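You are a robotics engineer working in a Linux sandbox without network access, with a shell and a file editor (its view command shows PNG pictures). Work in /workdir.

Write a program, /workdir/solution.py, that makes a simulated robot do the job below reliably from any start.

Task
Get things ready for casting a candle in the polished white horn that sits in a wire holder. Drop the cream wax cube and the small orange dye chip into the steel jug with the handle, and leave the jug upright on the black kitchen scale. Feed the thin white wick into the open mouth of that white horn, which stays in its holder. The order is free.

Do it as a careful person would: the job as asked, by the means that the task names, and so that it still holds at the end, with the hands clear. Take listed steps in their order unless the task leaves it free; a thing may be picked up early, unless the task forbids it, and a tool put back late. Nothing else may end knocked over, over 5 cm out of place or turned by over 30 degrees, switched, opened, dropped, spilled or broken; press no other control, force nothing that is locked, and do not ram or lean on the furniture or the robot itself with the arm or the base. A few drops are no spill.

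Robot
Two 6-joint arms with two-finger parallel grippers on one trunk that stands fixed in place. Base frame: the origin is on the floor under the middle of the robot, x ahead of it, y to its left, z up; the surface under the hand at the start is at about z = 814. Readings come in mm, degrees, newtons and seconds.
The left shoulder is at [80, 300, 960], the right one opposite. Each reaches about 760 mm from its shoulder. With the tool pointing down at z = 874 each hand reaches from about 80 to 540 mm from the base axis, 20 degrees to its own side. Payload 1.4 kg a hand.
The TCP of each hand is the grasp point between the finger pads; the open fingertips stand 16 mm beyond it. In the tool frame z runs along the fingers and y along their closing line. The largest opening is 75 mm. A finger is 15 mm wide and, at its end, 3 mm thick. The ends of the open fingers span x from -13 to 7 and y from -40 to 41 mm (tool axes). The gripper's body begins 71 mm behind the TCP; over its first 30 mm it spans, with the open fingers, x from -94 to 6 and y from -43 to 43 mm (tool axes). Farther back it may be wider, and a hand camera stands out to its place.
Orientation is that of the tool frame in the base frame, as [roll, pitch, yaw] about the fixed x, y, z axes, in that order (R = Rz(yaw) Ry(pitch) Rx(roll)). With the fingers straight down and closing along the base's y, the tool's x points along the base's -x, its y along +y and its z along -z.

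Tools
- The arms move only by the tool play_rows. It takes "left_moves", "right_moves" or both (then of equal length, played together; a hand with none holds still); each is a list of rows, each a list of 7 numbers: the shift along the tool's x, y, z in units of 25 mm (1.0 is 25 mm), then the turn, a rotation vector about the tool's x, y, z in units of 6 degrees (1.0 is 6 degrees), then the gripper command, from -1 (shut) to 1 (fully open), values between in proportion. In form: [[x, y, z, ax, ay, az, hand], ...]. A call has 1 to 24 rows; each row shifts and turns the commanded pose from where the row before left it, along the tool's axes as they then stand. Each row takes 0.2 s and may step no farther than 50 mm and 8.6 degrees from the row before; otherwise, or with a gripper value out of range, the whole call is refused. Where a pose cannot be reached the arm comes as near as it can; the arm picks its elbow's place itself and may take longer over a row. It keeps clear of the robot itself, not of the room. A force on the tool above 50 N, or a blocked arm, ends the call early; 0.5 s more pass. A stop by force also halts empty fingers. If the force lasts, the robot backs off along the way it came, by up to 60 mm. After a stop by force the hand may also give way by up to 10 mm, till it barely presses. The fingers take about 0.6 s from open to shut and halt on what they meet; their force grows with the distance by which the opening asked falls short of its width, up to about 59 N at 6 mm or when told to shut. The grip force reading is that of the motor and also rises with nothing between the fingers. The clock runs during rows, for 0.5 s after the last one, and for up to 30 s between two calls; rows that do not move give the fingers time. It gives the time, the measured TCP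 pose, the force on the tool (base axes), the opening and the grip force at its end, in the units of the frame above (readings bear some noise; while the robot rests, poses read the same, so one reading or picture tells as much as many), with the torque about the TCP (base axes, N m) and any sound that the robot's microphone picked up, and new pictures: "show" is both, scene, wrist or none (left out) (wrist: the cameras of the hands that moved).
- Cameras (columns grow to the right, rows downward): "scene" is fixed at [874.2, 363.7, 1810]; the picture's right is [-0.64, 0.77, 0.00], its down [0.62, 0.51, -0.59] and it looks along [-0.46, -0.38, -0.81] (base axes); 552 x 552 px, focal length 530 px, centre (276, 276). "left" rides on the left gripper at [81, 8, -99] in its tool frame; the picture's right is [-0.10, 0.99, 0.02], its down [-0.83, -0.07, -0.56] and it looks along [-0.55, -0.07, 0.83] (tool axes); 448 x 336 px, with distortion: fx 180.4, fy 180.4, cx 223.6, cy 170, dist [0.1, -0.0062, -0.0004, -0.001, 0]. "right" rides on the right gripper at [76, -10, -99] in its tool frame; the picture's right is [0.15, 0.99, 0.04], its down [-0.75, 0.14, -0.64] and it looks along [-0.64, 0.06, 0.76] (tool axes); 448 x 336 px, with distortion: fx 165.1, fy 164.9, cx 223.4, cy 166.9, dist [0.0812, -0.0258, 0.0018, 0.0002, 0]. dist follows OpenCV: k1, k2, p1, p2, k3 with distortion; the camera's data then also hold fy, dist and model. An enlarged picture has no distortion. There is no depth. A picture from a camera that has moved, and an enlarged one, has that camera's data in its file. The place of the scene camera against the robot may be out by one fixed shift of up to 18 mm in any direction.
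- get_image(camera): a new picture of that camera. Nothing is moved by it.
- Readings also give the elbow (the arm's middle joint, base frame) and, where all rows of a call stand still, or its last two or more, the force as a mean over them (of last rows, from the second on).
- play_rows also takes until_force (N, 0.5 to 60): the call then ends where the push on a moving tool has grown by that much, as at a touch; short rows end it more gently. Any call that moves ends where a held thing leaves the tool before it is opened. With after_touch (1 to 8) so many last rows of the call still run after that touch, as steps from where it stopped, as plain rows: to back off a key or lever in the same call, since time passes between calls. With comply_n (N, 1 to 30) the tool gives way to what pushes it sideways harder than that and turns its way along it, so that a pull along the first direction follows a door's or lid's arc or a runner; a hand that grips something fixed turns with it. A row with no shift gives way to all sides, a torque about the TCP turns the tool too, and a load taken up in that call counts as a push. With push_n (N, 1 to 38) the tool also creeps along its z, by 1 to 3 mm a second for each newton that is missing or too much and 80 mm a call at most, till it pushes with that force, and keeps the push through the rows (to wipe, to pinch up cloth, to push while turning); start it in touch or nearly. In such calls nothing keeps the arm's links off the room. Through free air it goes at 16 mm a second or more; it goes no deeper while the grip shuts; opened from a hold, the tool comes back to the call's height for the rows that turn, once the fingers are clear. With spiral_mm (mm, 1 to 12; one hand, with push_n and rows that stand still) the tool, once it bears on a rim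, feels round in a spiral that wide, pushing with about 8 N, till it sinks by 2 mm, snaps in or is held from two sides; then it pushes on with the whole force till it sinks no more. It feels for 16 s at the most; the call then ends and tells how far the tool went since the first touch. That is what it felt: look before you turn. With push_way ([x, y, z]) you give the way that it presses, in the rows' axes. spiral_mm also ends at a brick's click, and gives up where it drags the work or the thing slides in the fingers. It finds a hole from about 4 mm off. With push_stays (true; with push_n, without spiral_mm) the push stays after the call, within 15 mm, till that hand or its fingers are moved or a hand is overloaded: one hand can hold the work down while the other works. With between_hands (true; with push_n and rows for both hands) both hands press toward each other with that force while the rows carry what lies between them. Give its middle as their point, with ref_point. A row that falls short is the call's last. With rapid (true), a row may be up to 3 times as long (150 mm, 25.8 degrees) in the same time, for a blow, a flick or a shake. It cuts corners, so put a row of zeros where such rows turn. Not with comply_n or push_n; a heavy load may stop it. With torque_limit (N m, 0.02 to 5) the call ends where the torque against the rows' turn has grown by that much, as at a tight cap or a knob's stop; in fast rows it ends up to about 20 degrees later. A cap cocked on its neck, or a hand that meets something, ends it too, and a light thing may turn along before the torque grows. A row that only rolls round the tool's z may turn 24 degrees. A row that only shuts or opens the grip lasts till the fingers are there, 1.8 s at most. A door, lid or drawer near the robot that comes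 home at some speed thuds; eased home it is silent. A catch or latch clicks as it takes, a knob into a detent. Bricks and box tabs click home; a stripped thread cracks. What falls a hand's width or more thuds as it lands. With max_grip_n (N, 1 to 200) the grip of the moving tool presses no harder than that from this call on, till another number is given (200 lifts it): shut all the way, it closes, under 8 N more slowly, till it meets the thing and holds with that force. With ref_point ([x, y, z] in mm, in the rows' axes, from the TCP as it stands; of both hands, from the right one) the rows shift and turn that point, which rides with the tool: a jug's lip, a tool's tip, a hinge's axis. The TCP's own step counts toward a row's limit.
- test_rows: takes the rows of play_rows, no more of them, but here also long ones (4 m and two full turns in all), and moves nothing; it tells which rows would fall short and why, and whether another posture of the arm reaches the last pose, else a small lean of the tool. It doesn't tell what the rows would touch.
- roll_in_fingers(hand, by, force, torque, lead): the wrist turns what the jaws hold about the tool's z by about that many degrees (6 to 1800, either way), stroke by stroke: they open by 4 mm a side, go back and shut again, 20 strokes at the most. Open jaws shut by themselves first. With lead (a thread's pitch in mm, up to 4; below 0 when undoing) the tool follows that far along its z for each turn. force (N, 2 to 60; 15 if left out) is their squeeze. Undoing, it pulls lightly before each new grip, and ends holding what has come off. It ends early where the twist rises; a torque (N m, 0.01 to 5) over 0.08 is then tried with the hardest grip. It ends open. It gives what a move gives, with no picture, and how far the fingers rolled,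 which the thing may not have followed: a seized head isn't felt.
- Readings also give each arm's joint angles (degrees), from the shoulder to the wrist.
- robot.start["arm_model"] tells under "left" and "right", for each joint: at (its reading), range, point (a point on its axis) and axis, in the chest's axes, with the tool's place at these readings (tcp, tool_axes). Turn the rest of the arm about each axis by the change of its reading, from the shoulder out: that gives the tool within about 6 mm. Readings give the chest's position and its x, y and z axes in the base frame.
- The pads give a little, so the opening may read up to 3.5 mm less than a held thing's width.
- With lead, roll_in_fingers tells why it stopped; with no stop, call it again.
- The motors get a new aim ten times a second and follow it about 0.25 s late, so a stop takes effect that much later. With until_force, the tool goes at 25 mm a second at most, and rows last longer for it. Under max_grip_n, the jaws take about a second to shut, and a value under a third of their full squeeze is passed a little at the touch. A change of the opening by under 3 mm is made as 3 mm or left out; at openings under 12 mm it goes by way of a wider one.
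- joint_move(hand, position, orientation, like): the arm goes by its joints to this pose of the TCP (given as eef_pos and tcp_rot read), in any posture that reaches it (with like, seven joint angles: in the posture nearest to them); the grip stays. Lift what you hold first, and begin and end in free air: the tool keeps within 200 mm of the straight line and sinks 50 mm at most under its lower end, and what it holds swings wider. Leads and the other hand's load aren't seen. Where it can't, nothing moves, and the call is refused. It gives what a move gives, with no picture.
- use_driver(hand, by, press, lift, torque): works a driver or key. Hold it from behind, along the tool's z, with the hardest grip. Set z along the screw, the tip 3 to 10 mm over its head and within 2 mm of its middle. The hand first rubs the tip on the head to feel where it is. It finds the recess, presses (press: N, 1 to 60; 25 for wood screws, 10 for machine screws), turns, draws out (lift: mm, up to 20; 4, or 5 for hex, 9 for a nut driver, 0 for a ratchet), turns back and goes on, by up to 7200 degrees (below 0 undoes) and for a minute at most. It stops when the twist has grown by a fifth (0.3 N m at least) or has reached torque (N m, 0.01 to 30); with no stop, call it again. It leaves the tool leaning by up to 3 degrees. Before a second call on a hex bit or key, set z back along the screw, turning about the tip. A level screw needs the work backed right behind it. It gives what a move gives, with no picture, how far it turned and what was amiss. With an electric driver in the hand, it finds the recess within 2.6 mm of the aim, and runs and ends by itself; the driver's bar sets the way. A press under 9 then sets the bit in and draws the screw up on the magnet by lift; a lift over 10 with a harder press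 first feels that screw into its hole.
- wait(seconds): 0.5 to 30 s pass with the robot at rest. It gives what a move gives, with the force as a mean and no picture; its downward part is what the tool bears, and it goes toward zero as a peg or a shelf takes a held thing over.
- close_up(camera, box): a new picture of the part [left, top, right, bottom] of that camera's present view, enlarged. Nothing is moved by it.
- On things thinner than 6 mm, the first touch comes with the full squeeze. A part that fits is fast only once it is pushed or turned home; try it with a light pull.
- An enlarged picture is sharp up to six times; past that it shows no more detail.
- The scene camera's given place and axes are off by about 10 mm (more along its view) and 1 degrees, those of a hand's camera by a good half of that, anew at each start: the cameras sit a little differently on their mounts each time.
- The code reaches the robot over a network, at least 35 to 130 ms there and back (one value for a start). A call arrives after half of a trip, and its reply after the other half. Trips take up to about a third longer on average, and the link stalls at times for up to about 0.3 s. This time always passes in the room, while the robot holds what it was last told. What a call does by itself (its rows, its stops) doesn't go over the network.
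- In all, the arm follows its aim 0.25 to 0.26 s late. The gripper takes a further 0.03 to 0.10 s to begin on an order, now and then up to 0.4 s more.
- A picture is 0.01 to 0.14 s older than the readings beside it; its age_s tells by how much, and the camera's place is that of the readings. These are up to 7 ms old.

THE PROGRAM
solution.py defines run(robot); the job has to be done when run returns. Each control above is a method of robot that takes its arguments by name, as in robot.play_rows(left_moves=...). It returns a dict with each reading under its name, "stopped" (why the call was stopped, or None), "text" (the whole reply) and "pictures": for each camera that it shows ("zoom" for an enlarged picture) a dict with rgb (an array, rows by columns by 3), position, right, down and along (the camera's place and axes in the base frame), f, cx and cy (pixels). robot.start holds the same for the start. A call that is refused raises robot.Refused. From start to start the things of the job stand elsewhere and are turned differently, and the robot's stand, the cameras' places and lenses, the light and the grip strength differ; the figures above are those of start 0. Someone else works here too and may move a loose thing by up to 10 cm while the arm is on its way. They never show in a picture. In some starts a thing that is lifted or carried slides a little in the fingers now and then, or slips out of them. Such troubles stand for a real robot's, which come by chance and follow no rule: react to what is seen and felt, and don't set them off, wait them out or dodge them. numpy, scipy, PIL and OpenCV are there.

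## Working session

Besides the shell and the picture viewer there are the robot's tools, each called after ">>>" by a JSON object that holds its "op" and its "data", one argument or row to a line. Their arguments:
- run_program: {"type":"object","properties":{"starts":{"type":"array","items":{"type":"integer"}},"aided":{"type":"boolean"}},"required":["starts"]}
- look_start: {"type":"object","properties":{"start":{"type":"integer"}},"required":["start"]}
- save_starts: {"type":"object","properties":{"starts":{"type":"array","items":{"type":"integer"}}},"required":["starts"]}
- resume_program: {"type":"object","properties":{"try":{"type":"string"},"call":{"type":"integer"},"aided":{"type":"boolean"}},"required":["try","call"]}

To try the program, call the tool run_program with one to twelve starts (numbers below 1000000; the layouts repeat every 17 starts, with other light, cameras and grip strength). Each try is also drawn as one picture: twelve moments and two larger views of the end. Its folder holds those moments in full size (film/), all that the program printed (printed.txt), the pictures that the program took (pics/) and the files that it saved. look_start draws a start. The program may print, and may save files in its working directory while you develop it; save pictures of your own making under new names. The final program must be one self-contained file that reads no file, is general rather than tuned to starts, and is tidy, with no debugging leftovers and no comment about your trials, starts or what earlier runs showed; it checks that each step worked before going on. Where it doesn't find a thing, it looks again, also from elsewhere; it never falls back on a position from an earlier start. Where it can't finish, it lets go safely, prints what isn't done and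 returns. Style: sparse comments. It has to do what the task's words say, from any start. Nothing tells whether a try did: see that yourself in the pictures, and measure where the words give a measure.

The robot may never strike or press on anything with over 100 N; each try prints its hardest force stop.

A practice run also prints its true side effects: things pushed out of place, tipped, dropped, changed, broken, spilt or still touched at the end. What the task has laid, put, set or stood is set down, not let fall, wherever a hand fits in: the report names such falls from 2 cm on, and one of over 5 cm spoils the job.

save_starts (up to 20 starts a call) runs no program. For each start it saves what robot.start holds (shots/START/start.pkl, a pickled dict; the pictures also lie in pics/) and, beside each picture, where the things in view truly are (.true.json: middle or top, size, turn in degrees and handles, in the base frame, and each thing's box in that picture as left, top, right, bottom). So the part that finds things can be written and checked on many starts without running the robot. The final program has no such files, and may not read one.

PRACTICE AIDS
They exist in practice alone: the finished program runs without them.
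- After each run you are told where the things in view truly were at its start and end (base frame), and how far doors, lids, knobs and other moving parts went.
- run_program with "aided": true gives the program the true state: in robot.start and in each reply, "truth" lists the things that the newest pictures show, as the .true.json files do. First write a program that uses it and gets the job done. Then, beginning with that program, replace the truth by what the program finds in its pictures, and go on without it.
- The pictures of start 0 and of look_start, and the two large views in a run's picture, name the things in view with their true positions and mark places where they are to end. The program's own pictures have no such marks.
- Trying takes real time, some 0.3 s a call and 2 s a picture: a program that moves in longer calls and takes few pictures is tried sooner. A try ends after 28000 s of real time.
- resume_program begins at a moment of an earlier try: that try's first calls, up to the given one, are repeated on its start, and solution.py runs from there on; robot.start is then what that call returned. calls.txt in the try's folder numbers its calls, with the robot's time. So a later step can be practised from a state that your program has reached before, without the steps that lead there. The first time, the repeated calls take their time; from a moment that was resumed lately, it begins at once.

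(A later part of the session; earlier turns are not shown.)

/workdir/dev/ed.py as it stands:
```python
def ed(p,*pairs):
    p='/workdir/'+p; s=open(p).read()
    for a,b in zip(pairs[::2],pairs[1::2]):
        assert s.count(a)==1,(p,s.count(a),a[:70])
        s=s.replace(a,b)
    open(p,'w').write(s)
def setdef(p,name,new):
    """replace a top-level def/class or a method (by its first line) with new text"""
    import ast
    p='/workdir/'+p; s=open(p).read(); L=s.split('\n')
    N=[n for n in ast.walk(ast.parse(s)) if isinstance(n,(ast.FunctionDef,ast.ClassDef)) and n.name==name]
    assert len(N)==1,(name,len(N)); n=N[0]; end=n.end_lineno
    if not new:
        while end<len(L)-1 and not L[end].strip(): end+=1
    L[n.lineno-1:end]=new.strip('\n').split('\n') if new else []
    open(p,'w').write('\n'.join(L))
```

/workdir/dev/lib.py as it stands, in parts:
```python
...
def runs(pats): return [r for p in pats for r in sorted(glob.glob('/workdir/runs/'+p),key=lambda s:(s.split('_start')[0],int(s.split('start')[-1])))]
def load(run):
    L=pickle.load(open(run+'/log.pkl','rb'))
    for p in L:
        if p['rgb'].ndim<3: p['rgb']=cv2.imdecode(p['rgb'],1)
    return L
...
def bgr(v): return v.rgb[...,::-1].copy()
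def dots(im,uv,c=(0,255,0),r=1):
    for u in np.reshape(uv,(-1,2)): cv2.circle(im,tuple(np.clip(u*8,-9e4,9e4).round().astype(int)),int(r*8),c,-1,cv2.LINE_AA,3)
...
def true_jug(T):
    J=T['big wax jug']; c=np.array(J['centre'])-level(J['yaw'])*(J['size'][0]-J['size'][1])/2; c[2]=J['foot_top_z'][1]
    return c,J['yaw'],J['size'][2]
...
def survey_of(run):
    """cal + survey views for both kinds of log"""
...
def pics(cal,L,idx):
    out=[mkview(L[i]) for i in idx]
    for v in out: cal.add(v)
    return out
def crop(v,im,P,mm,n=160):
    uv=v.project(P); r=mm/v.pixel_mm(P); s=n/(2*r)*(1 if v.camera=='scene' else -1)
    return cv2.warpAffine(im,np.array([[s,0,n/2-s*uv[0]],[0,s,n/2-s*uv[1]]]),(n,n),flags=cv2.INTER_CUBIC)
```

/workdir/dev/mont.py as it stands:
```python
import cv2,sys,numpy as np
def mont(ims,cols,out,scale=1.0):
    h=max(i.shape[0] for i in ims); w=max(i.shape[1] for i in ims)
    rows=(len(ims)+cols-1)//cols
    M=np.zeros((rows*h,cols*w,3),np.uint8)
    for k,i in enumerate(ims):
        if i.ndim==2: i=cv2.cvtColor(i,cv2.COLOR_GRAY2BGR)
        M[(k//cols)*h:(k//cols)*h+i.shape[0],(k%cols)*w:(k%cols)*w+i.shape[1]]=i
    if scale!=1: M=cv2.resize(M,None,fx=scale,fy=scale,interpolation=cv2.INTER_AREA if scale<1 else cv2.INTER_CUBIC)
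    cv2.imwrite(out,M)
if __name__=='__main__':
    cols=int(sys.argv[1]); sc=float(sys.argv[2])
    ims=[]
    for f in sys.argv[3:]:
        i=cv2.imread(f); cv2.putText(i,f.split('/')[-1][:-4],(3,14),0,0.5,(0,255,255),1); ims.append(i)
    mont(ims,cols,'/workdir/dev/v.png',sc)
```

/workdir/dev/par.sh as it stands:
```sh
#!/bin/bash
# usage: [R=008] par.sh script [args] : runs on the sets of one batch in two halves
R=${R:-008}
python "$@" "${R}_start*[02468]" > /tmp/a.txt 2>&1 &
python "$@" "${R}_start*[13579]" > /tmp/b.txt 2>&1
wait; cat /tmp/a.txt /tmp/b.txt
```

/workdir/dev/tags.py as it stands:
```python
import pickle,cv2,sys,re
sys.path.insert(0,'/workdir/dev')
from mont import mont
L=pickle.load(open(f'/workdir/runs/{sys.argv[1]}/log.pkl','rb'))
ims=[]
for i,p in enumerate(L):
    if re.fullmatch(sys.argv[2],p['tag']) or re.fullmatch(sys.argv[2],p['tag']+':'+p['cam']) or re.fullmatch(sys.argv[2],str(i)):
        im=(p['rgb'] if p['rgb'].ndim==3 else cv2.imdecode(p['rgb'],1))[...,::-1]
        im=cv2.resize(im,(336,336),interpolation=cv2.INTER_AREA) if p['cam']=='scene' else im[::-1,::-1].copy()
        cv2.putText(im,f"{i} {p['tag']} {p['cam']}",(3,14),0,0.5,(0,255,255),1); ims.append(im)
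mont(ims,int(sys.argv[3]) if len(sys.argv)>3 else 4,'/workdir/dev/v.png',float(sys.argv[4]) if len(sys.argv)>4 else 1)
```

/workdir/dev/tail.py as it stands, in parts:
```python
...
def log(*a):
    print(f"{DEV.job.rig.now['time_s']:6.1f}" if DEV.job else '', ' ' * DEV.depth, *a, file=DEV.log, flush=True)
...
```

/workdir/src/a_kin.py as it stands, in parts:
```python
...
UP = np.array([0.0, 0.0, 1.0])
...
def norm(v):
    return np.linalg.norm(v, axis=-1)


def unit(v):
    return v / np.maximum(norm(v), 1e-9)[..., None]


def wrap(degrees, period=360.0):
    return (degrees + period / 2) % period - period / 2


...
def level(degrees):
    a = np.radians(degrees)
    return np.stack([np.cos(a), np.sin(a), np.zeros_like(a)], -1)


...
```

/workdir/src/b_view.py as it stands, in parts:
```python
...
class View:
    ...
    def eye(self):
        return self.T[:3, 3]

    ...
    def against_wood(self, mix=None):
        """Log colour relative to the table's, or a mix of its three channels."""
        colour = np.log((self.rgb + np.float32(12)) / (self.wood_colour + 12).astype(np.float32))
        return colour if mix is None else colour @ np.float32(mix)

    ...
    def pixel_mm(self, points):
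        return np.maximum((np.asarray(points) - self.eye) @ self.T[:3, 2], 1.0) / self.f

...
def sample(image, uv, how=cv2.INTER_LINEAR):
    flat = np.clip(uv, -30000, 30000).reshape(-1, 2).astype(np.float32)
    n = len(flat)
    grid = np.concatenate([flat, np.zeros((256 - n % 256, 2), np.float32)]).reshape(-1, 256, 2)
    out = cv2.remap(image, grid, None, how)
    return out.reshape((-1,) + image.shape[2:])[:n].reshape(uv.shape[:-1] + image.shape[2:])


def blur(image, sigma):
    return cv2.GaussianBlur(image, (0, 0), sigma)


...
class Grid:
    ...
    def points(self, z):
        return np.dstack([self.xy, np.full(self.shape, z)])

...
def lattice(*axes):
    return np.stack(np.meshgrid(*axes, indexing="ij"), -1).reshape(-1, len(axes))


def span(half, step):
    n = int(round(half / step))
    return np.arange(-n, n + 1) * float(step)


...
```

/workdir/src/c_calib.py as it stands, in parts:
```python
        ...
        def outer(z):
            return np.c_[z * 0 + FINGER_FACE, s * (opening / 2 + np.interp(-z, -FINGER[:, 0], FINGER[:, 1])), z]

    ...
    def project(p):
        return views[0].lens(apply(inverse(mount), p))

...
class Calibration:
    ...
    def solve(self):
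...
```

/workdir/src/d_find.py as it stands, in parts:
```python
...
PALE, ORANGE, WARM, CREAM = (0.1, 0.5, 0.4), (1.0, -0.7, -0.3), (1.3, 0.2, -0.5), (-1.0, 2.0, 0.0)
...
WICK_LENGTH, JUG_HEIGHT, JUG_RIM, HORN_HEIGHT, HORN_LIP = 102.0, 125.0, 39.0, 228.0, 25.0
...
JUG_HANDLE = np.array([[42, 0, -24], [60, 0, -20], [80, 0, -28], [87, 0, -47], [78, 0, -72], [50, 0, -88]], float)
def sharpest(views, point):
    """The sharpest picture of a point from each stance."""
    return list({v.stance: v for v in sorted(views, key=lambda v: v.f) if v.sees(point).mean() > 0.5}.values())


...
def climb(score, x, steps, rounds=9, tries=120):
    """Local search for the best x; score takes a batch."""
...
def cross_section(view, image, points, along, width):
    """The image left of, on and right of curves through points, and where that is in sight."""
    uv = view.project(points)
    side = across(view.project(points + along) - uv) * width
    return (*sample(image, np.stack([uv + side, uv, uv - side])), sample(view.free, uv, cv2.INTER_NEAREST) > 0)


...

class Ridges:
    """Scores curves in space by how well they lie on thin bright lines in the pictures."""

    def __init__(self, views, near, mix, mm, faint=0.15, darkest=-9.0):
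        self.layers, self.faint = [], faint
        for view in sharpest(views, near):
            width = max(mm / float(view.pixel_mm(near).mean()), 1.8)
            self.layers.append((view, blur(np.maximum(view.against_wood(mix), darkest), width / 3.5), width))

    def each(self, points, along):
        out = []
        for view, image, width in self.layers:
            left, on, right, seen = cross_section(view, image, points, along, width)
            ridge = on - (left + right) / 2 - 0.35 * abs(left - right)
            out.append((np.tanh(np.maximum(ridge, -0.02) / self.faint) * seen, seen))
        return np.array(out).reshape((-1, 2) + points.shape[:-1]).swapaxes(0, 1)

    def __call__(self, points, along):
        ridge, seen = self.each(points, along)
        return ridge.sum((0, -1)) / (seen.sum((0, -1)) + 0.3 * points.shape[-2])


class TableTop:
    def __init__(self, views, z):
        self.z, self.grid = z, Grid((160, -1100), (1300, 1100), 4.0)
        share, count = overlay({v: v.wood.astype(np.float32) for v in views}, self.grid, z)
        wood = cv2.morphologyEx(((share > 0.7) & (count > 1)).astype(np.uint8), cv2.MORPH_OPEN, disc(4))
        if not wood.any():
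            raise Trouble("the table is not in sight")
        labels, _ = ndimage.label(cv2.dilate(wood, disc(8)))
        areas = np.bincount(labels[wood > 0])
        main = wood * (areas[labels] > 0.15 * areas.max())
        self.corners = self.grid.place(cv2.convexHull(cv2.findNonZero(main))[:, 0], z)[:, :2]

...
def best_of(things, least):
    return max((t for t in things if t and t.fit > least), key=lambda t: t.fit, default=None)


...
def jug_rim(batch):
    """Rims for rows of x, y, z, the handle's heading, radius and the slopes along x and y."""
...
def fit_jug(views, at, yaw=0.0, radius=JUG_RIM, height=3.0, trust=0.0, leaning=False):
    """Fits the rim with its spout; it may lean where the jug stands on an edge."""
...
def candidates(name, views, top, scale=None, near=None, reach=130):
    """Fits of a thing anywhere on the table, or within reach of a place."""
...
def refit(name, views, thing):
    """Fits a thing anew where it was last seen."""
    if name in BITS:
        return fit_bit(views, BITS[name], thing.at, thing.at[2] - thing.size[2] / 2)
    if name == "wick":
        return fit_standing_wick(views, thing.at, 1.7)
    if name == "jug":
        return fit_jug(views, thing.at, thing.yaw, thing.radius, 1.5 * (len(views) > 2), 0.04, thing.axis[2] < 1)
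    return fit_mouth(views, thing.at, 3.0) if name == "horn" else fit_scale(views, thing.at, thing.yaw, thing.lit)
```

>>> {"op": "run_program", "data": {
  "starts": [75,77,78,80,81,83,84,88]
}}

```text
start 75: the program ran to its end; ended at 286 s after 236 calls; force stops 0; side effects: none; picture: runs/021_start75/film.png
truly, at the start (base frame, mm): wax cube middle [420.0, -21.0, 812.0], turned -68.0 degrees; big wax jug middle [483.0, 286.0, 863.0], turned 151.0 degrees; dye chip middle [544.0, 92.0, 804.0], turned 135.0 degrees; kitchen scale pan top [537.0, -118.0, 817.0], turned -79.0 degrees; tabbed wick middle [651.0, -20.0, 851.0], turned -104.0 degrees; polished horn middle [817.0, 11.0, 938.0], turned 6.0 degrees; kitchen scale tare button middle [451.0, -189.0, 818.0], slid to -0.0 (shut 0.0, open 2.0); funnel middle [510.0, -387.0, 859.0], turned -176.0 degrees; cow horn middle [381.0, -537.0, 817.0], turned -108.0 degrees; kitchen scale middle [521.0, -122.0, 808.0], turned -79.0 degrees; linseed oil bottle middle [583.0, 442.0, 870.0], turned -175.0 degrees; oil bottle cap middle [583.0, 442.0, 936.0], turned -175.0 degrees; dye tray middle [649.0, 274.0, 804.0], turned -95.0 degrees; slotted wick bar middle [650.0, -252.0, 802.0], turned -102.0 degrees; slotted wick bar middle [663.0, -121.0, 802.0], turned -92.0 degrees; lighter button middle [706.0, -180.0, 823.0], slid to -0.0 (shut 0.0, open 6.0)
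truly, at the end (base frame, mm): big wax jug middle [533.0, -98.0, 880.0], turned 77.0 degrees; kitchen scale pan top [537.0, -118.0, 817.0], turned -79.0 degrees; tabbed wick middle [723.0, 6.0, 983.0], turned -166.0 degrees; polished horn middle [817.0, 11.0, 938.0], turned 6.0 degrees; oil bottle cap middle [583.0, 442.0, 936.0], turned -175.0 degrees; funnel middle [510.0, -387.0, 859.0], turned -176.0 degrees; cow horn middle [381.0, -537.0, 817.0], turned -108.0 degrees; linseed oil bottle middle [583.0, 442.0, 870.0], turned -175.0 degrees; kitchen scale tare button middle [451.0, -189.0, 818.0], slid to -0.0 (shut 0.0, open 2.0); kitchen scale middle [521.0, -122.0, 808.0], turned -79.0 degrees; dye tray middle [649.0, 274.0, 804.0], turned -95.0 degrees; slotted wick bar middle [650.0, -252.0, 802.0], turned -102.0 degrees
truly, parts that move: kitchen scale tare button slides from 0 (shut) to 2 (open) mm: -0 at the start, -0 to -0 on the way, -0 at the end; lighter button slides from 0 (shut) to 6 (open) mm: -0 at the start, -0 to -0 on the way, -0 at the end; lighter safety slide slides from 0 (shut) to 6 (open) mm: -0 at the start, -0 to -0 on the way, -0 at the end
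Looking again: the fingers met something by the jug
Done.

start 77: the program ran to its end; ended at 198 s after 154 calls; force stops 0; side effects: none; picture: runs/021_start77/film.png
truly, at the start (base frame, mm): wax cube middle [529.0, -270.0, 798.0], turned -150.0 degrees; big wax jug middle [653.0, -99.0, 847.0], turned 60.0 degrees; dye chip middle [534.0, -218.0, 791.0], turned 137.0 degrees; kitchen scale pan top [452.0, -434.0, 803.0], turned -112.0 degrees; tabbed wick middle [607.0, -405.0, 836.0], turned -130.0 degrees; polished horn middle [793.0, -470.0, 920.0], turned -22.0 degrees; kitchen scale middle [437.0, -428.0, 795.0], turned -112.0 degrees; kitchen scale tare button middle [344.0, -445.0, 804.0], slid to -0.0 (shut 0.0, open 2.0); slotted wick bar middle [581.0, -472.0, 789.0], turned -127.0 degrees; oil bottle cap middle [682.0, -315.0, 919.0], turned -168.0 degrees; linseed oil bottle middle [682.0, -315.0, 855.0], turned -168.0 degrees; slotted wick bar middle [507.0, -561.0, 789.0], turned -132.0 degrees; lighter safety slide middle [585.0, -528.0, 807.0], slid to -0.0 (shut 0.0, open 6.0); long lighter middle [559.0, -559.0, 796.0], turned -130.0 degrees; lighter button middle [568.0, -548.0, 809.0], slid to -0.0 (shut 0.0, open 6.0); candle snuffer middle [626.0, -582.0, 803.0], turned -137.0 degrees
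truly, at the end (base frame, mm): wax cube middle [463.0, -433.0, 819.0], turned -108.0 degrees; big wax jug middle [474.0, -428.0, 864.0], turned 13.0 degrees; dye chip middle [485.0, -446.0, 812.0], turned 60.0 degrees; kitchen scale pan top [452.0, -434.0, 803.0], turned -112.0 degrees; polished horn middle [793.0, -470.0, 920.0], turned -22.0 degrees; kitchen scale middle [437.0, -428.0, 795.0], turned -112.0 degrees; oil bottle cap middle [682.0, -315.0, 919.0], turned -168.0 degrees; slotted wick bar middle [581.0, -472.0, 789.0], turned -127.0 degrees; slotted wick bar middle [507.0, -561.0, 789.0], turned -132.0 degrees; lighter button middle [568.0, -548.0, 809.0], slid to -0.0 (shut 0.0, open 6.0); lighter safety slide middle [585.0, -528.0, 807.0], slid to -0.0 (shut 0.0, open 6.0); linseed oil bottle middle [682.0, -315.0, 855.0], turned -168.0 degrees; long lighter middle [559.0, -559.0, 796.0], turned -130.0 degrees; cow horn middle [125.0, -646.0, 804.0], turned -143.0 degrees
truly, parts that move: kitchen scale tare button slides from 0 (shut) to 2 (open) mm: -0 at the start, -0 to -0 on the way, -0 at the end; lighter safety slide slides from 0 (shut) to 6 (open) mm: -0 at the start, -0 to -0 on the way, -0 at the end; lighter button slides from 0 (shut) to 6 (open) mm: -0 at the start, -0 to -0 on the way, -0 at the end
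Done.

start 78: the program ran to its end; ended at 222 s after 183 calls; force stops 0; side effects: none; picture: runs/021_start78/film.png
truly, at the start (base frame, mm): wax cube middle [508.0, 1.0, 816.0], turned -99.0 degrees; big wax jug middle [412.0, 298.0, 866.0], turned -147.0 degrees; dye chip middle [353.0, 79.0, 808.0], turned 170.0 degrees; kitchen scale pan top [445.0, -186.0, 820.0], turned -80.0 degrees; tabbed wick middle [578.0, -64.0, 854.0], turned -95.0 degrees; polished horn middle [740.0, 13.0, 941.0], turned 22.0 degrees; kitchen scale tare button middle [357.0, -254.0, 821.0], slid to -0.0 (shut 0.0, open 2.0); kitchen scale middle [428.0, -189.0, 812.0], turned -80.0 degrees; linseed oil bottle middle [533.0, -443.0, 873.0], turned -68.0 degrees; oil bottle cap middle [533.0, -443.0, 939.0], turned -68.0 degrees; slotted wick bar middle [592.0, -272.0, 806.0], turned -82.0 degrees; cow horn middle [350.0, -581.0, 821.0], turned -102.0 degrees; slotted wick bar middle [565.0, -137.0, 806.0], turned 109.0 degrees; lighter button middle [621.0, -203.0, 826.0], slid to -0.0 (shut 0.0, open 6.0); dye tray middle [532.0, 221.0, 807.0], turned -57.0 degrees; lighter safety slide middle [620.0, -177.0, 825.0], slid to -0.0 (shut 0.0, open 6.0)
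truly, at the end (base frame, mm): wax cube middle [435.0, -160.0, 839.0], turned -89.0 degrees; big wax jug middle [424.0, -182.0, 883.0], turned 177.0 degrees; dye chip middle [455.0, -195.0, 830.0], turned 141.0 degrees; kitchen scale pan top [445.0, -186.0, 820.0], turned -80.0 degrees; tabbed wick middle [654.0, -22.0, 986.0], turned -97.0 degrees; polished horn middle [740.0, 13.0, 941.0], turned 22.0 degrees; oil bottle cap middle [533.0, -443.0, 939.0], turned -68.0 degrees; kitchen scale tare button middle [357.0, -254.0, 821.0], slid to -0.0 (shut 0.0, open 2.0); linseed oil bottle middle [533.0, -443.0, 873.0], turned -68.0 degrees; cow horn middle [350.0, -581.0, 821.0], turned -102.0 degrees; funnel middle [397.0, 546.0, 863.0], turned -6.0 degrees; kitchen scale middle [428.0, -189.0, 812.0], turned -80.0 degrees; dye tray middle [532.0, 221.0, 807.0], turned -57.0 degrees; slotted wick bar middle [592.0, -272.0, 806.0], turned -82.0 degrees; stirring stick middle [503.0, 576.0, 806.0], turned -84.0 degrees; lighter button middle [621.0, -203.0, 826.0], slid to -0.0 (shut 0.0, open 6.0)
truly, parts that move: kitchen scale tare button slides from 0 (shut) to 2 (open) mm: -0 at the start, -0 to -0 on the way, -0 at the end; lighter button slides from 0 (shut) to 6 (open) mm: -0 at the start, -0 to -0 on the way, -0 at the end; lighter safety slide slides from 0 (shut) to 6 (open) mm: -0 at the start, -0 to -0 on the way, -0 at the end
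Done.

start 80: the program ran to its end; ended at 246 s after 188 calls; force stops 0; side effects: none; picture: runs/021_start80/film.png
truly, at the start (base frame, mm): wax cube middle [396.0, 38.0, 820.0], turned 107.0 degrees; big wax jug middle [524.0, 146.0, 870.0], turned 99.0 degrees; dye chip middle [586.0, -41.0, 812.0], turned -60.0 degrees; kitchen scale pan top [514.0, -200.0, 825.0], turned -90.0 degrees; tabbed wick middle [619.0, -94.0, 859.0], turned -82.0 degrees; polished horn middle [796.0, -5.0, 945.0], turned -9.0 degrees; kitchen scale tare button middle [415.0, -253.0, 826.0], slid to -0.0 (shut 0.0, open 2.0); funnel middle [471.0, -430.0, 867.0], turned -109.0 degrees; kitchen scale middle [496.0, -200.0, 816.0], turned -90.0 degrees; slotted wick bar middle [611.0, -323.0, 810.0], turned 78.0 degrees; cow horn middle [354.0, -589.0, 825.0], turned -108.0 degrees; dye tray middle [638.0, 231.0, 811.0], turned -73.0 degrees; slotted wick bar middle [631.0, -170.0, 810.0], turned -91.0 degrees; lighter button middle [680.0, -254.0, 830.0], slid to -0.0 (shut 0.0, open 6.0); lighter safety slide middle [686.0, -228.0, 829.0], slid to -0.0 (shut 0.0, open 6.0); long lighter middle [677.0, -268.0, 817.0], turned -103.0 degrees
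truly, at the end (base frame, mm): wax cube middle [526.0, -221.0, 842.0], turned 116.0 degrees; big wax jug middle [528.0, -182.0, 887.0], turned 48.0 degrees; kitchen scale pan top [514.0, -200.0, 825.0], turned -90.0 degrees; polished horn middle [796.0, -4.0, 945.0], turned -9.0 degrees; funnel middle [471.0, -430.0, 867.0], turned -109.0 degrees; kitchen scale tare button middle [415.0, -253.0, 826.0], slid to -0.0 (shut 0.0, open 2.0); cow horn middle [354.0, -589.0, 825.0], turned -108.0 degrees; kitchen scale middle [496.0, -200.0, 816.0], turned -90.0 degrees; slotted wick bar middle [611.0, -323.0, 810.0], turned 78.0 degrees; dye tray middle [638.0, 231.0, 811.0], turned -73.0 degrees; lighter button middle [680.0, -254.0, 830.0], slid to -0.0 (shut 0.0, open 6.0); slotted wick bar middle [631.0, -170.0, 810.0], turned -91.0 degrees; lighter safety slide middle [686.0, -228.0, 829.0], slid to -0.0 (shut 0.0, open 6.0)
truly, parts that move: kitchen scale tare button slides from 0 (shut) to 2 (open) mm: -0 at the start, -0 to -0 on the way, -0 at the end; lighter button slides from 0 (shut) to 6 (open) mm: -0 at the start, -0 to -0 on the way, -0 at the end; lighter safety slide slides from 0 (shut) to 6 (open) mm: -0 at the start, -0 to -0 on the way, -0 at the end
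Done.

start 81: the program ran to its end; ended at 187 s after 149 calls; force stops 0; side effects: none; picture: runs/021_start81/film.png
truly, at the start (base frame, mm): wax cube middle [354.0, 30.0, 815.0], turned -164.0 degrees; big wax jug middle [367.0, 205.0, 866.0], turned 152.0 degrees; dye chip middle [424.0, 55.0, 808.0], turned 65.0 degrees; kitchen scale pan top [473.0, -161.0, 820.0], turned -83.0 degrees; tabbed wick middle [568.0, -11.0, 855.0], turned -83.0 degrees; polished horn middle [743.0, 89.0, 941.0], turned 17.0 degrees; kitchen scale tare button middle [381.0, -225.0, 821.0], slid to -0.0 (shut 0.0, open 2.0); funnel middle [443.0, 424.0, 863.0], turned 74.0 degrees; dye tray middle [505.0, 268.0, 807.0], turned -134.0 degrees; kitchen scale middle [456.0, -163.0, 812.0], turned -83.0 degrees; cow horn middle [396.0, -552.0, 821.0], turned -98.0 degrees; slotted wick bar middle [602.0, -229.0, 805.0], turned -101.0 degrees; slotted wick bar middle [600.0, -89.0, 805.0], turned -81.0 degrees; lighter button middle [651.0, -132.0, 826.0], slid to -0.0 (shut 0.0, open 6.0); stirring stick middle [495.0, 594.0, 805.0], turned -68.0 degrees; lighter safety slide middle [650.0, -105.0, 824.0], slid to -0.0 (shut 0.0, open 6.0)
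truly, at the end (base frame, mm): wax cube middle [485.0, -165.0, 837.0], turned 175.0 degrees; big wax jug middle [444.0, -156.0, 883.0], turned 161.0 degrees; kitchen scale pan top [473.0, -161.0, 820.0], turned -83.0 degrees; tabbed wick middle [652.0, 66.0, 987.0], turned -74.0 degrees; polished horn middle [743.0, 89.0, 941.0], turned 17.0 degrees; funnel middle [443.0, 424.0, 863.0], turned 74.0 degrees; kitchen scale tare button middle [381.0, -225.0, 821.0], slid to -0.0 (shut 0.0, open 2.0); cow horn middle [396.0, -552.0, 821.0], turned -98.0 degrees; dye tray middle [505.0, 268.0, 807.0], turned -134.0 degrees; kitchen scale middle [456.0, -163.0, 812.0], turned -83.0 degrees; slotted wick bar middle [602.0, -229.0, 805.0], turned -101.0 degrees; stirring stick middle [495.0, 594.0, 805.0], turned -68.0 degrees
truly, parts that move: kitchen scale tare button slides from 0 (shut) to 2 (open) mm: -0 at the start, -0 to -0 on the way, -0 at the end; lighter button slides from 0 (shut) to 6 (open) mm: -0 at the start, -0 to -0 on the way, -0 at the end; lighter safety slide slides from 0 (shut) to 6 (open) mm: -0 at the start, -0 to -0 on the way, -0 at the end
Done.

start 83: the program ran to its end; ended at 184 s after 150 calls; force stops 0; side effects: none; picture: runs/021_start83/film.png
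truly, at the start (base frame, mm): wax cube middle [341.0, 73.0, 805.0], turned -149.0 degrees; big wax jug middle [435.0, 187.0, 855.0], turned 131.0 degrees; dye chip middle [417.0, -47.0, 798.0], turned -7.0 degrees; kitchen scale pan top [433.0, -200.0, 810.0], turned -110.0 degrees; tabbed wick middle [545.0, -83.0, 844.0], turned -91.0 degrees; polished horn middle [736.0, -64.0, 930.0], turned 8.0 degrees; kitchen scale tare button middle [323.0, -215.0, 811.0], slid to -0.0 (shut 0.0, open 2.0); kitchen scale middle [417.0, -194.0, 802.0], turned -110.0 degrees; slotted wick bar middle [533.0, -301.0, 795.0], turned -98.0 degrees; lighter button middle [578.0, -256.0, 816.0], slid to -0.0 (shut 0.0, open 6.0); dye tray middle [570.0, 229.0, 797.0], turned -98.0 degrees; lighter safety slide middle [581.0, -230.0, 814.0], slid to -0.0 (shut 0.0, open 6.0); slotted wick bar middle [546.0, -184.0, 795.0], turned -93.0 degrees; long lighter middle [576.0, -271.0, 802.0], turned -96.0 degrees; candle snuffer middle [631.0, -267.0, 810.0], turned -93.0 degrees; cow horn middle [255.0, -589.0, 811.0], turned -110.0 degrees
truly, at the end (base frame, mm): wax cube middle [447.0, -200.0, 827.0], turned -125.0 degrees; big wax jug middle [425.0, -175.0, 872.0], turned 113.0 degrees; dye chip middle [402.0, -192.0, 819.0], turned -162.0 degrees; kitchen scale pan top [433.0, -200.0, 810.0], turned -110.0 degrees; tabbed wick middle [646.0, -81.0, 975.0], turned -98.0 degrees; polished horn middle [736.0, -64.0, 930.0], turned 8.0 degrees; kitchen scale tare button middle [323.0, -215.0, 811.0], slid to -0.0 (shut 0.0, open 2.0); kitchen scale middle [417.0, -194.0, 802.0], turned -110.0 degrees; cow horn middle [255.0, -589.0, 811.0], turned -110.0 degrees; slotted wick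 bar middle [533.0, -301.0, 795.0], turned -98.0 degrees; lighter button middle [578.0, -256.0, 816.0], slid to -0.0 (shut 0.0, open 6.0); lighter safety slide middle [581.0, -230.0, 814.0], slid to -0.0 (shut 0.0, open 6.0); dye tray middle [570.0, 229.0, 797.0], turned -98.0 degrees; long lighter middle [576.0, -271.0, 802.0], turned -96.0 degrees; slotted wick bar middle [546.0, -184.0, 795.0], turned -93.0 degrees; candle snuffer middle [631.0, -267.0, 810.0], turned -93.0 degrees
truly, parts that move: kitchen scale tare button slides from 0 (shut) to 2 (open) mm: -0 at the start, -0 to -0 on the way, -0 at the end; lighter button slides from 0 (shut) to 6 (open) mm: -0 at the start, -0 to -0 on the way, -0 at the end; lighter safety slide slides from 0 (shut) to 6 (open) mm: -0 at the start, -0 to -0 on the way, -0 at the end
Done.

start 84: the program ran to its end; ended at 294 s after 238 calls; force stops 0; side effects: none; picture: runs/021_start84/film.png
truly, at the start (base frame, mm): wax cube middle [324.0, -81.0, 812.0], turned -51.0 degrees; big wax jug middle [392.0, 227.0, 861.0], turned -90.0 degrees; dye chip middle [431.0, -62.0, 804.0], turned -126.0 degrees; kitchen scale pan top [417.0, -214.0, 817.0], turned -82.0 degrees; tabbed wick middle [556.0, -86.0, 850.0], turned -78.0 degrees; polished horn middle [707.0, -45.0, 935.0], turned -13.0 degrees; kitchen scale tare button middle [328.0, -278.0, 818.0], slid to -0.0 (shut 0.0, open 2.0); kitchen scale middle [400.0, -216.0, 808.0], turned -82.0 degrees; slotted wick bar middle [543.0, -301.0, 802.0], turned -97.0 degrees; dye tray middle [546.0, 149.0, 803.0], turned -114.0 degrees; lighter button middle [592.0, -240.0, 822.0], slid to -0.0 (shut 0.0, open 6.0); slotted wick bar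 middle [560.0, -179.0, 802.0], turned -99.0 degrees; lighter safety slide middle [596.0, -215.0, 821.0], slid to -0.0 (shut 0.0, open 6.0); long lighter middle [589.0, -255.0, 809.0], turned -100.0 degrees; linseed oil bottle middle [613.0, 100.0, 869.0], turned 39.0 degrees; oil bottle cap middle [613.0, 100.0, 934.0], turned 39.0 degrees
truly, at the end (base frame, mm): wax cube middle [417.0, -234.0, 833.0], turned -45.0 degrees; big wax jug middle [399.0, -221.0, 878.0], turned -154.0 degrees; kitchen scale pan top [417.0, -214.0, 817.0], turned -82.0 degrees; tabbed wick middle [619.0, -23.0, 980.0], turned -76.0 degrees; polished horn middle [707.0, -45.0, 935.0], turned -13.0 degrees; kitchen scale tare button middle [328.0, -278.0, 818.0], slid to -0.0 (shut 0.0, open 2.0); kitchen scale middle [400.0, -216.0, 808.0], turned -82.0 degrees; slotted wick bar middle [543.0, -301.0, 802.0], turned -97.0 degrees; lighter button middle [592.0, -240.0, 822.0], slid to -0.0 (shut 0.0, open 6.0); oil bottle cap middle [613.0, 100.0, 934.0], turned 39.0 degrees; lighter safety slide middle [596.0, -215.0, 821.0], slid to -0.0 (shut 0.0, open 6.0); slotted wick bar middle [560.0, -179.0, 802.0], turned -99.0 degrees; long lighter middle [589.0, -255.0, 809.0], turned -100.0 degrees; dye tray middle [546.0, 149.0, 803.0], turned -114.0 degrees; stirring stick middle [568.0, 532.0, 802.0], turned -96.0 degrees; linseed oil bottle middle [613.0, 100.0, 869.0], turned 39.0 degrees
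truly, parts that move: kitchen scale tare button slides from 0 (shut) to 2 (open) mm: -0 at the start, -0 to -0 on the way, -0 at the end; lighter button slides from 0 (shut) to 6 (open) mm: -0 at the start, -0 to -0 on the way, -0 at the end; lighter safety slide slides from 0 (shut) to 6 (open) mm: -0 at the start, -0 to -0 on the way, -0 at the end
Looking again: stopped in row 8 (left hand): the held thing left the tool; the commanded pose is now the measured one
Done.

start 88: the program ran to its end; ended at 234 s after 187 calls; force stops 0; side effects: none; picture: runs/021_start88/film.png
truly, at the start (base frame, mm): wax cube middle [456.0, 29.0, 822.0], turned 132.0 degrees; big wax jug middle [485.0, 202.0, 872.0], turned 120.0 degrees; dye chip middle [417.0, -78.0, 814.0], turned -69.0 degrees; kitchen scale pan top [441.0, -218.0, 826.0], turned -113.0 degrees; tabbed wick middle [583.0, -91.0, 860.0], turned -112.0 degrees; polished horn middle [780.0, -58.0, 946.0], turned -20.0 degrees; kitchen scale middle [425.0, -211.0, 818.0], turned -113.0 degrees; kitchen scale tare button middle [330.0, -227.0, 827.0], slid to -0.0 (shut 0.0, open 2.0); slotted wick bar middle [562.0, -315.0, 812.0], turned -116.0 degrees; funnel middle [484.0, -492.0, 869.0], turned 111.0 degrees; lighter button middle [626.0, -271.0, 832.0], slid to -0.0 (shut 0.0, open 6.0); slotted wick bar middle [591.0, -189.0, 812.0], turned -94.0 degrees; dye tray middle [611.0, 232.0, 813.0], turned -62.0 degrees; lighter safety slide middle [629.0, -245.0, 831.0], slid to -0.0 (shut 0.0, open 6.0); long lighter middle [624.0, -286.0, 819.0], turned -96.0 degrees; cow horn middle [297.0, -593.0, 827.0], turned -110.0 degrees
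truly, at the end (base frame, mm): wax cube middle [439.0, -196.0, 843.0], turned 50.0 degrees; big wax jug middle [450.0, -194.0, 889.0], turned 69.0 degrees; dye chip middle [429.0, -226.0, 836.0], turned -73.0 degrees; kitchen scale pan top [441.0, -218.0, 826.0], turned -113.0 degrees; tabbed wick middle [693.0, -35.0, 992.0], turned -67.0 degrees; polished horn middle [780.0, -58.0, 946.0], turned -20.0 degrees; kitchen scale tare button middle [330.0, -227.0, 827.0], slid to -0.0 (shut 0.0, open 2.0); funnel middle [484.0, -492.0, 869.0], turned 111.0 degrees; kitchen scale middle [425.0, -211.0, 818.0], turned -113.0 degrees; cow horn middle [297.0, -593.0, 827.0], turned -110.0 degrees; slotted wick bar middle [562.0, -315.0, 812.0], turned -116.0 degrees; lighter button middle [626.0, -271.0, 832.0], slid to -0.0 (shut 0.0, open 6.0); dye tray middle [611.0, 232.0, 813.0], turned -62.0 degrees; lighter safety slide middle [629.0, -245.0, 831.0], slid to -0.0 (shut 0.0, open 6.0); slotted wick bar middle [591.0, -189.0, 812.0], turned -94.0 degrees; long lighter middle [624.0, -286.0, 819.0], turned -96.0 degrees
truly, parts that move: kitchen scale tare button slides from 0 (shut) to 2 (open) mm: -0 at the start, -0 to -0 on the way, -0 at the end; lighter button slides from 0 (shut) to 6 (open) mm: -0 at the start, -0 to -0 on the way, -0 at the end; lighter safety slide slides from 0 (shut) to 6 (open) mm: -0 at the start, -0 to -0 on the way, -0 at the end
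Done.
```

```bash
cd /workdir
grep -B16 -m1 '== back' runs/021_start75/log.txt | cut -c1-170; echo; grep -B8 -m1 '== back' runs/021_start84/log.txt | cut -c1-170; cat dev/endw2.py | head -30
```

```text
 182.8   refit scale slr pic 76 [ 518.4 -118.4  815.7] fit 0.60
 182.8  choose jug right at [464.   45.8 915.6] t42 off36 o30 room8 cost16
 182.8  == jug call 144 pic 76
 182.8   travel left [ 351.1  350.4 1113.7] lag [-1.3 -0.5 -1.8] open 74.9
 182.8   refit scale slr pic 79 [ 520.9 -118.6  815.7] fit 0.57
 182.8   choose jug right at [464.   45.8 915.6] t42 off36 o30 room8 cost16
 182.8   travel left [ 351.1  350.4 1113.7] lag [-1.3 -0.5 -1.8] open 74.9
 188.3   travel right [465.2  46.7 985.9] lag [1.1 0.9 0.2] open 30.0
 188.3   refit jug slr pic 82 [500.4  44.5 926.9] fit 0.34
 188.3   cands jug slr [500.1  45.  927.3] fit 0.34 | [500.5  44.7 926.9] fit 0.24
 188.3   choose jug right at [471.1  70.8 920.1] t36 off1 o30 room10 cost5
 188.3   travel left [ 351.1  350.4 1113.7] lag [-1.3 -0.5 -1.8] open 74.9
 191.6   travel right [470.6  70.3 990.2] lag [-0.5 -0.6  0. ] open 30.0
 194.3   settle [0.9 1.8 2.3] F [1.0, 0.7, -1.1] open 30.0
 194.3   refit jug slr pic 85 [502.7  43.2 922.2] fit 0.29
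 199.8   settle [ -4.2  -4.  -10.4] F [3.0, 2.5, 6.2] open 30.0
 199.8  == back call 161 pic 85

 154.4   choose jug left at [353.3 239.5 916.7] t24 off-66 o30 room12 cost16
 156.6   travel left [353.6 240.  982.8] lag [ 0.3  0.5 -4. ] open 30.2
 159.3   settle [ 1.1  0.1 -0.7] F [-2.2, 0.7, -1.1] open 30.2
 159.3   refit jug slr pic 75 [391.9 245.5 923.3] fit 0.49
 161.8   settle [ 0.6 -0.5  0.5] F [-0.4, 0.6, 1.2] open 30.2
 163.2   jaws 0 -> 5.4 59.0 call 130
 163.2   carry left at [353.2 239.4 958.9] t24 off-66 o8 room50 cost1
 164.5   !! call 132 ['stopped in row 8 (left hand): the held thing left the tool; the commanded pose is now the measured one']
 167.1  == back call 132 pic 75
exec(open('/workdir/dev/lib.py').read())
for run in runs(sys.argv[1:]):
    L=pickle.load(open(run+'/log.pkl','rb')); T=L[-1]['truth']
    m,_=true_mouth(T); sc=[p for p in L if p['cam']=='scene'][0]
    print(run[-11:], 'wick-mouth', np.array(T['tabbed wick']['centre'])-m, 'scene cam', np.array(sc['position']))
```

```bash
cd /workdir && sed -n '/== jug/,$p' runs/021_start75/log.txt | grep -v 'travel\|scale\|wick\|horn' | cut -c1-130 | head -24;  sed -n '/== back/,$p' runs/021_start75/log.txt | grep 'jug' | head -5 | cut -c1-130; python dev/tags.py 021_start75 '7[3-5]|79|8[0-4]' 3 0.9
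```

```text
 137.4  == jug call 111 pic 64
 144.5    jaws 75 -> 74.9 0.1 call 113
 146.4   choose jug left at [508.  316.7 916.3] t24 off-15 o30 room12 cost14
 150.1   refit jug slr pic 70 [500.5 276.4 923.7] fit 0.68
 150.1   choose jug left at [504.1 316.  917.2] t24 off-11 o30 room12 cost14
 153.9   settle [-0.7  0.8  1.4] F [5.2, 0.2, 1.5] open 31.2
 153.9   refit jug slr pic 73 [500.6 276.8 923.6] fit 0.66
 156.4   settle [-1.3  1.1 -1. ] F [0.8, 0.0, 1.7] open 31.2
 157.7   jaws 0 -> 4.9 59.3 call 128
 157.7   carry left at [504.1 316.1 959.7] t25 off-11 o8 room72 cost0
 161.1   settle [-1.3 -1.5  1.9] F [2.7, 0.5, -4.4] open 4.9
 164.4   settle [ 0.3 -1.9  1.5] F [-2.0, 1.7, -4.9] open 4.9
 166.8   settle [-1.3 -1.8 -0.2] F [6.3, -2.1, -0.5] open 4.9
 170.6   settle [-0.1  0.4 -2.1] F [-1.0, 0.6, -6.2] open 4.9
 175.7   jaws 30 -> 29.6 0.0 call 138
 182.8    jaws 75 -> 74.9 0.2 call 141
 182.8   refit jug slr pic 76 [503.5  40.6 923.1] fit 0.81
 182.8  choose jug right at [464.   45.8 915.6] t42 off36 o30 room8 cost16
 182.8  == jug call 144 pic 76
 182.8   choose jug right at [464.   45.8 915.6] t42 off36 o30 room8 cost16
 188.3   refit jug slr pic 82 [500.4  44.5 926.9] fit 0.34
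 188.3   cands jug slr [500.1  45.  927.3] fit 0.34 | [500.5  44.7 926.9] fit 0.24
 188.3   choose jug right at [471.1  70.8 920.1] t36 off1 o30 room10 cost5
 194.3   settle [0.9 1.8 2.3] F [1.0, 0.7, -1.1] open 30.0
 228.9  cands jug 28 [502.3  40.7 924.5] fit 0.76 | [502.8  40.8 924.5] fit 0.69
 228.9  choose jug right at [463.5  48.5 917.3] t36 off33 o30 room10 cost11
 228.9  == jug call 198 pic 113
 241.5   choose jug right at [463.5  48.5 917.3] t36 off33 o30 room10 cost11
 246.3   refit jug slr pic 119 [500.8  41.8 921.8] fit 0.52
```

View /workdir/dev/v.png

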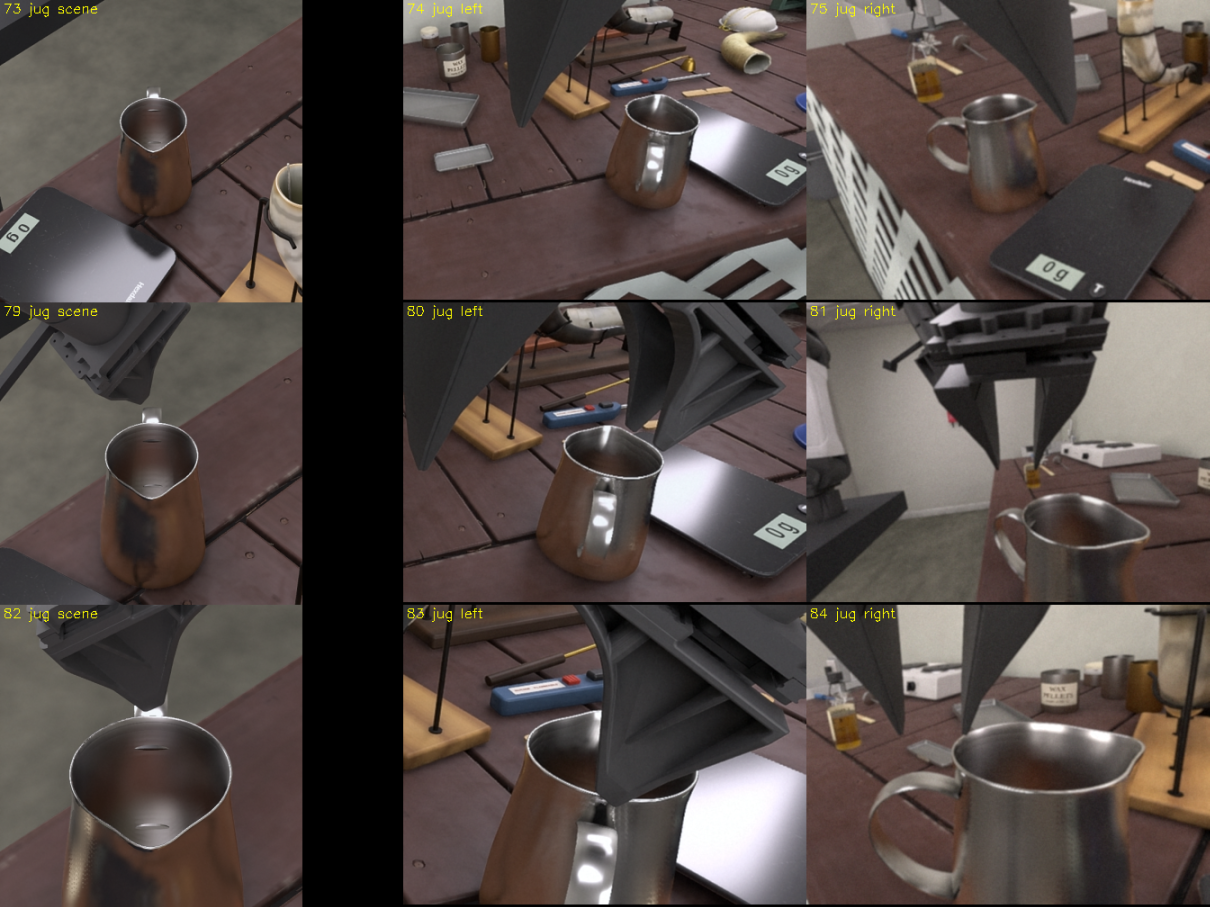

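```bash
cd /workdir && cat > dev/t33.py <<'E'
# cache of jug glances (aided logs) -> /workdir/dev/jugs.pkl parts
exec(open('/workdir/dev/lib.py').read())
import re
for run in runs(sys.argv[1:]):
    if not os.path.exists(run+'/log.pkl'): continue
    txt=open(run+'/log.txt').read(); cal,V,T=survey_of(run); L=pickle.load(open(run+'/log.pkl','rb')); out=[]
    j0=best_of(candidates('jug',V,TableTop(V,cal.table)),0)
    for m in list(re.finditer(r'refit jug ([slr]+) pic (\d+)',txt))[:16]:
        idx=range(int(m[2])-len(m[1]),int(m[2]))
        for i in idx: L[i]['rgb']=cv2.imdecode(L[i]['rgb'],1) if L[i]['rgb'].ndim<3 else L[i]['rgb']
        W=pics(cal,L,idx)
        if T:
            c,yaw,h=true_jug(W[-1].truth)
            if np.diff(W[-1].truth['big wax jug']['foot_top_z'])[0]>h+3: continue
        elif int(m[2]) in (76,82,85): c,yaw=np.array([502.3,40.7,924.5]),None
        else: continue
        for v in W: v.stance=id(v.stance); v.truth=None
        if yaw is None: yaw=out[0][3] if out else fit_jug(W,c).yaw
        out.append((run[-11:]+':'+m[2],W,c,yaw,j0.radius))
    pickle.dump(out,open(run+'/jugs.pkl','wb'))
E
R=01[1348] dev/par.sh dev/t33.py; python dev/t33.py 021_start75
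cat > dev/t34.py <<'E'
exec(open('/workdir/dev/lib.py').read())
E=[]; dice=np.random.default_rng(1); t0=time.time()
for f in sorted(glob.glob('/workdir/runs/*/jugs.pkl')):
    for tag,W,c,yaw,r in pickle.load(open(f,'rb')):
        j=refit('jug',W,Thing(at=c+dice.normal(size=3)*[2,2,1],yaw=yaw+dice.normal()*5,radius=r,axis=UP))
        e=[*(j.at-c),wrap(j.yaw-yaw),j.fit]; E.append(e)
        if abs(e[3])>20 or norm(e[:2])>7 or j.fit<0.32: print(tag,''.join(v.camera[0] for v in W),np.array(e[:4]),round(j.fit,2))
E=np.array(E); print(len(E),'rms',np.sqrt((E[:,:4]**2).mean(0)),'yaw>12',(abs(E[:,3])>12).sum(),'fit pct',np.percentile(E[:,4]*100,[0,5,50]),round((time.time()-t0)/len(E),2))
E
python dev/t34.py
```

```text
011_start21:71 slr [-2.3  7.4  4.6 -4. ] 0.45
011_start24:101 slr [ -3.5   1.8  -0.7 -26.2] 0.58
014_start51:86 slr [-1.  -0.7  4.1 61.2] 0.32
014_start51:123 slr [ 3.5 -1.9  2.1  1.8] 0.32
014_start51:206 slr [-2.1  1.9  4.6 57.7] 0.29
014_start51:243 slr [  2.8  -1.9   1.2 -42.6] 0.3
018_start34:39 lr [ 1.8 -0.5  0.1 -5.1] 0.29
177 rms [1.8 2.  1.7 8. ] yaw>12 4 fit pct [28.8 38.1 59.9] 0.06
```

```bash
cd /workdir && python - <<'E'
import sys; sys.path.insert(0,'/workdir/dev')
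from ed import *
ed('dev/t34.py',"E=np.array(E);","""        for d in (25,60):
            j=refit('jug',W,Thing(at=c+d*level(dice.uniform(0,360)),yaw=yaw,radius=r,axis=UP))
            if norm((j.at-c)[:2])>10: F.append(j.fit)
print('false',np.percentile(np.array(F)*100,[50,90,97,100]),(np.array(F)>.32).sum(),(np.array(F)>.4).sum(),len(F))
E=np.array(E);""","E=[];","E=[]; F=[];")
E
python dev/t34.py | tail -2
python - <<'E'
import sys; sys.path.insert(0,'/workdir/dev')
from ed import *
setdef('src/d_find.py','Ridges','''
class Ridges:
    """Scores curves in space by how well they lie on thin bright lines in the pictures."""

    def __init__(self, views, near, mix, mm, faint=0.15, darkest=-9.0):
        self.views, self.layers, self.faint = sharpest(views, near), [], faint
        self.slack = np.zeros((len(self.views), 3))
        for view in self.views:
            width = max(mm / float(view.pixel_mm(near).mean()), 1.8)
            self.layers.append((blur(np.maximum(view.against_wood(mix), darkest), width / 3.5), width))

    def each(self, points, along):
        out = []
        for view, (image, width), slack in zip(self.views, self.layers, self.slack):
            left, on, right, seen = cross_section(view, image, points + slack, along, width)
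            ridge = on - (left + right) / 2 - 0.35 * abs(left - right)
            out.append((np.tanh(np.maximum(ridge, -0.02) / self.faint) * seen, seen))
        return np.array(out).reshape((-1, 2) + points.shape[:-1]).swapaxes(0, 1)

    def __call__(self, points, along):
        ridge, seen = self.each(points, along)
        return ridge.sum((0, -1)) / (seen.sum((0, -1)) + 0.3 * points.shape[-2])

    def align(self, points, along, reach):
        """Lets each camera be out by a few millimetres; returns the shift that they have in common."""
        moves = lattice(span(reach, 1), span(reach, 1))
        axes = np.reshape([view.T[:3, :2].T for view in self.views], (-1, 2, 3))
        self.slack = (moves @ axes)[:, :, None]
        ridge, _ = self.each(np.repeat(points, len(moves), 0), along)
        best = (ridge.mean(-1) - 0.003 * norm(moves) ** 2).argmax(1)
        self.slack = self.slack[np.arange(len(best)), best, 0]
        return np.linalg.solve(np.einsum("nki,nkj->ij", axes, axes) + np.diag([0.2, 0.2, 2]), self.slack.sum(0))
''')
setdef('src/d_find.py','fit_jug','''
def fit_jug(views, at, known=None, leaning=False):
    """Fits the rim with its spout; it may lean where the jug stands on an edge."""
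    yaw, radius = (known.yaw, known.radius) if known else (0.0, JUG_RIM)
    height, trust, slack = (1.5 * (len(views) > 2), 0.06, 6 * (len(views) < 4)) if known else (3.0, 0.0, 0)
    near = at + radius * level(np.arange(0.0, 360, 60))
    rough, fine = Ridges(views, near, PALE, 6.0), Ridges(views, near, PALE, 3.5)
    steps, yawing = np.array([3, 3, height, 0, height / 3, 0.16 * leaning, 0.16 * leaning]), np.eye(7)[3]
    x, _ = climb(lambda b: rough(*jug_rim(b)), np.r_[at, yaw, radius, 0, 0], steps, 8)
    rough.align(*jug_rim(x[None]), slack)
    turned = x + np.outer(np.arange(0, 360, 6), yawing)
    handles = x[:3] + level(turned[:, 3:4]) * JUG_HANDLE[1:5, :1] + JUG_HANDLE[1:5, 2:] * UP
    wood = [sample(np.float32(v.wood) * v.free, v.project(handles)).mean(1) for v in rough.views]
    score = rough(*jug_rim(turned)) - 0.15 * np.mean(wood or [0], 0) + trust * level(turned[:, 3]) @ level(yaw)
    x = turned[score.argmax()]
    shift = fine.align(*jug_rim(x[None]), slack)
    x, fit = climb(lambda b: fine(*jug_rim(b)), x, steps / 2 + 6 * yawing, 8)
    return Thing(at=x[:3] + shift, yaw=wrap(x[3]), radius=x[4], axis=unit(np.r_[-x[5:], 1]), fit=fit - 0.11 * leaning)
''')
ed('src/d_find.py','thing.yaw, thing.radius, 1.5 * (len(views) > 2), 0.04, thing.axis[2] < 1)','thing, thing.axis[2] < 1)')
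E
python dev/t34.py
```

```text
false [ 9.1 23.  27.  34.8] 1 0 306
177 rms [1.8 2.2 1.8 8.1] yaw>12 4 fit pct [29.2 35.5 59.6] 0.19
011_start24:101 slr [ -3.7   1.5  -0.6 -26.6] 0.59
014_start51:86 slr [-1.   0.2  4.1 61.5] 0.34
014_start51:206 slr [-1.6  1.6  5.4 59.7] 0.28
018_start20:40 slr [ 2.1 10.3 -3.9 -2.4] 0.41
false [10.1 25.2 30.4 43.2] 6 1 305
177 rms [1.7 2.1 1.8 7.3] yaw>12 3 fit pct [28.2 49.5 66.1] 0.22
```

```bash
cd /workdir && cat > dev/t35.py <<'E'
exec(open('/workdir/dev/lib.py').read())
ims=[]
for a in sys.argv[1:]:
    for tag,W,c,yaw,r in pickle.load(open(f"/workdir/runs/{a.split(':')[0]}/jugs.pkl",'rb')):
        if tag!=a: continue
        j=refit('jug',W,Thing(at=c,yaw=yaw,radius=r,axis=UP)); x=np.r_[c,yaw,r,0,0][None]; R=Ridges(W,c+r*level(np.arange(0,360,60.)),PALE,3.5)
        s0=R.each(*jug_rim(x))[0].mean(-1).ravel(); R.align(*jug_rim(x),12)
        print(a,j.at-c,round(wrap(j.yaw-yaw)),round(j.fit,2),s0*100,R.each(*jug_rim(x))[0].mean(-1).ravel()*100,R.slack.round().tolist())
        for v in W:
            im=bgr(v); dots(im,v.project(jug_rim(x)[0]),(0,255,0),1); dots(im,v.project(jug_rim(np.r_[j.at,j.yaw,j.radius,0,0][None])[0]),(0,0,255),1); ims.append(crop(v,im,c,75,260))
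mont(ims,6,'/workdir/dev/v.png',0.85)
E
python dev/t35.py 011_start24:101 014_start51:86 014_start51:206 018_start20:40 021_start75:82
```

```text
011_start24:101 [-3.1  1.3 -0.9] -6 0.63 [14.  31.6 28.4] [85.1 43.5 74.1] [[-1.0, 2.0, -3.0], [-2.0, 2.0, -1.0], [-4.0, 1.0, -0.0]]
014_start51:86 [ 0.4 -1.7  1. ] -3 0.44 [ 1.2 41.6 22.2] [21.5 57.2 46.7] [[-1.0, -1.0, 5.0], [-0.0, -1.0, 1.0], [1.0, -1.0, -1.0]]
014_start51:206 [ 3.4 -2.9  1.3] -1 0.42 [-0.8 46.6 26.6] [22.2 51.6 41. ] [[4.0, -3.0, 4.0], [0.0, -0.0, 1.0], [1.0, 1.0, -1.0]]
018_start20:40 [-0.2 -2.  -2.5] 3 0.49 [-5.3 24.2] [47.2 57. ] [[-1.0, -1.0, -2.0], [-2.0, 1.0, -2.0]]
021_start75:82 [1.5 0.1 0.4] -2 0.72 [-11.9  69.1  30.9] [78.6 90.5 84.8] [[3.0, 0.0, 5.0], [-0.0, 1.0, -1.0], [1.0, -1.0, -1.0]]
```

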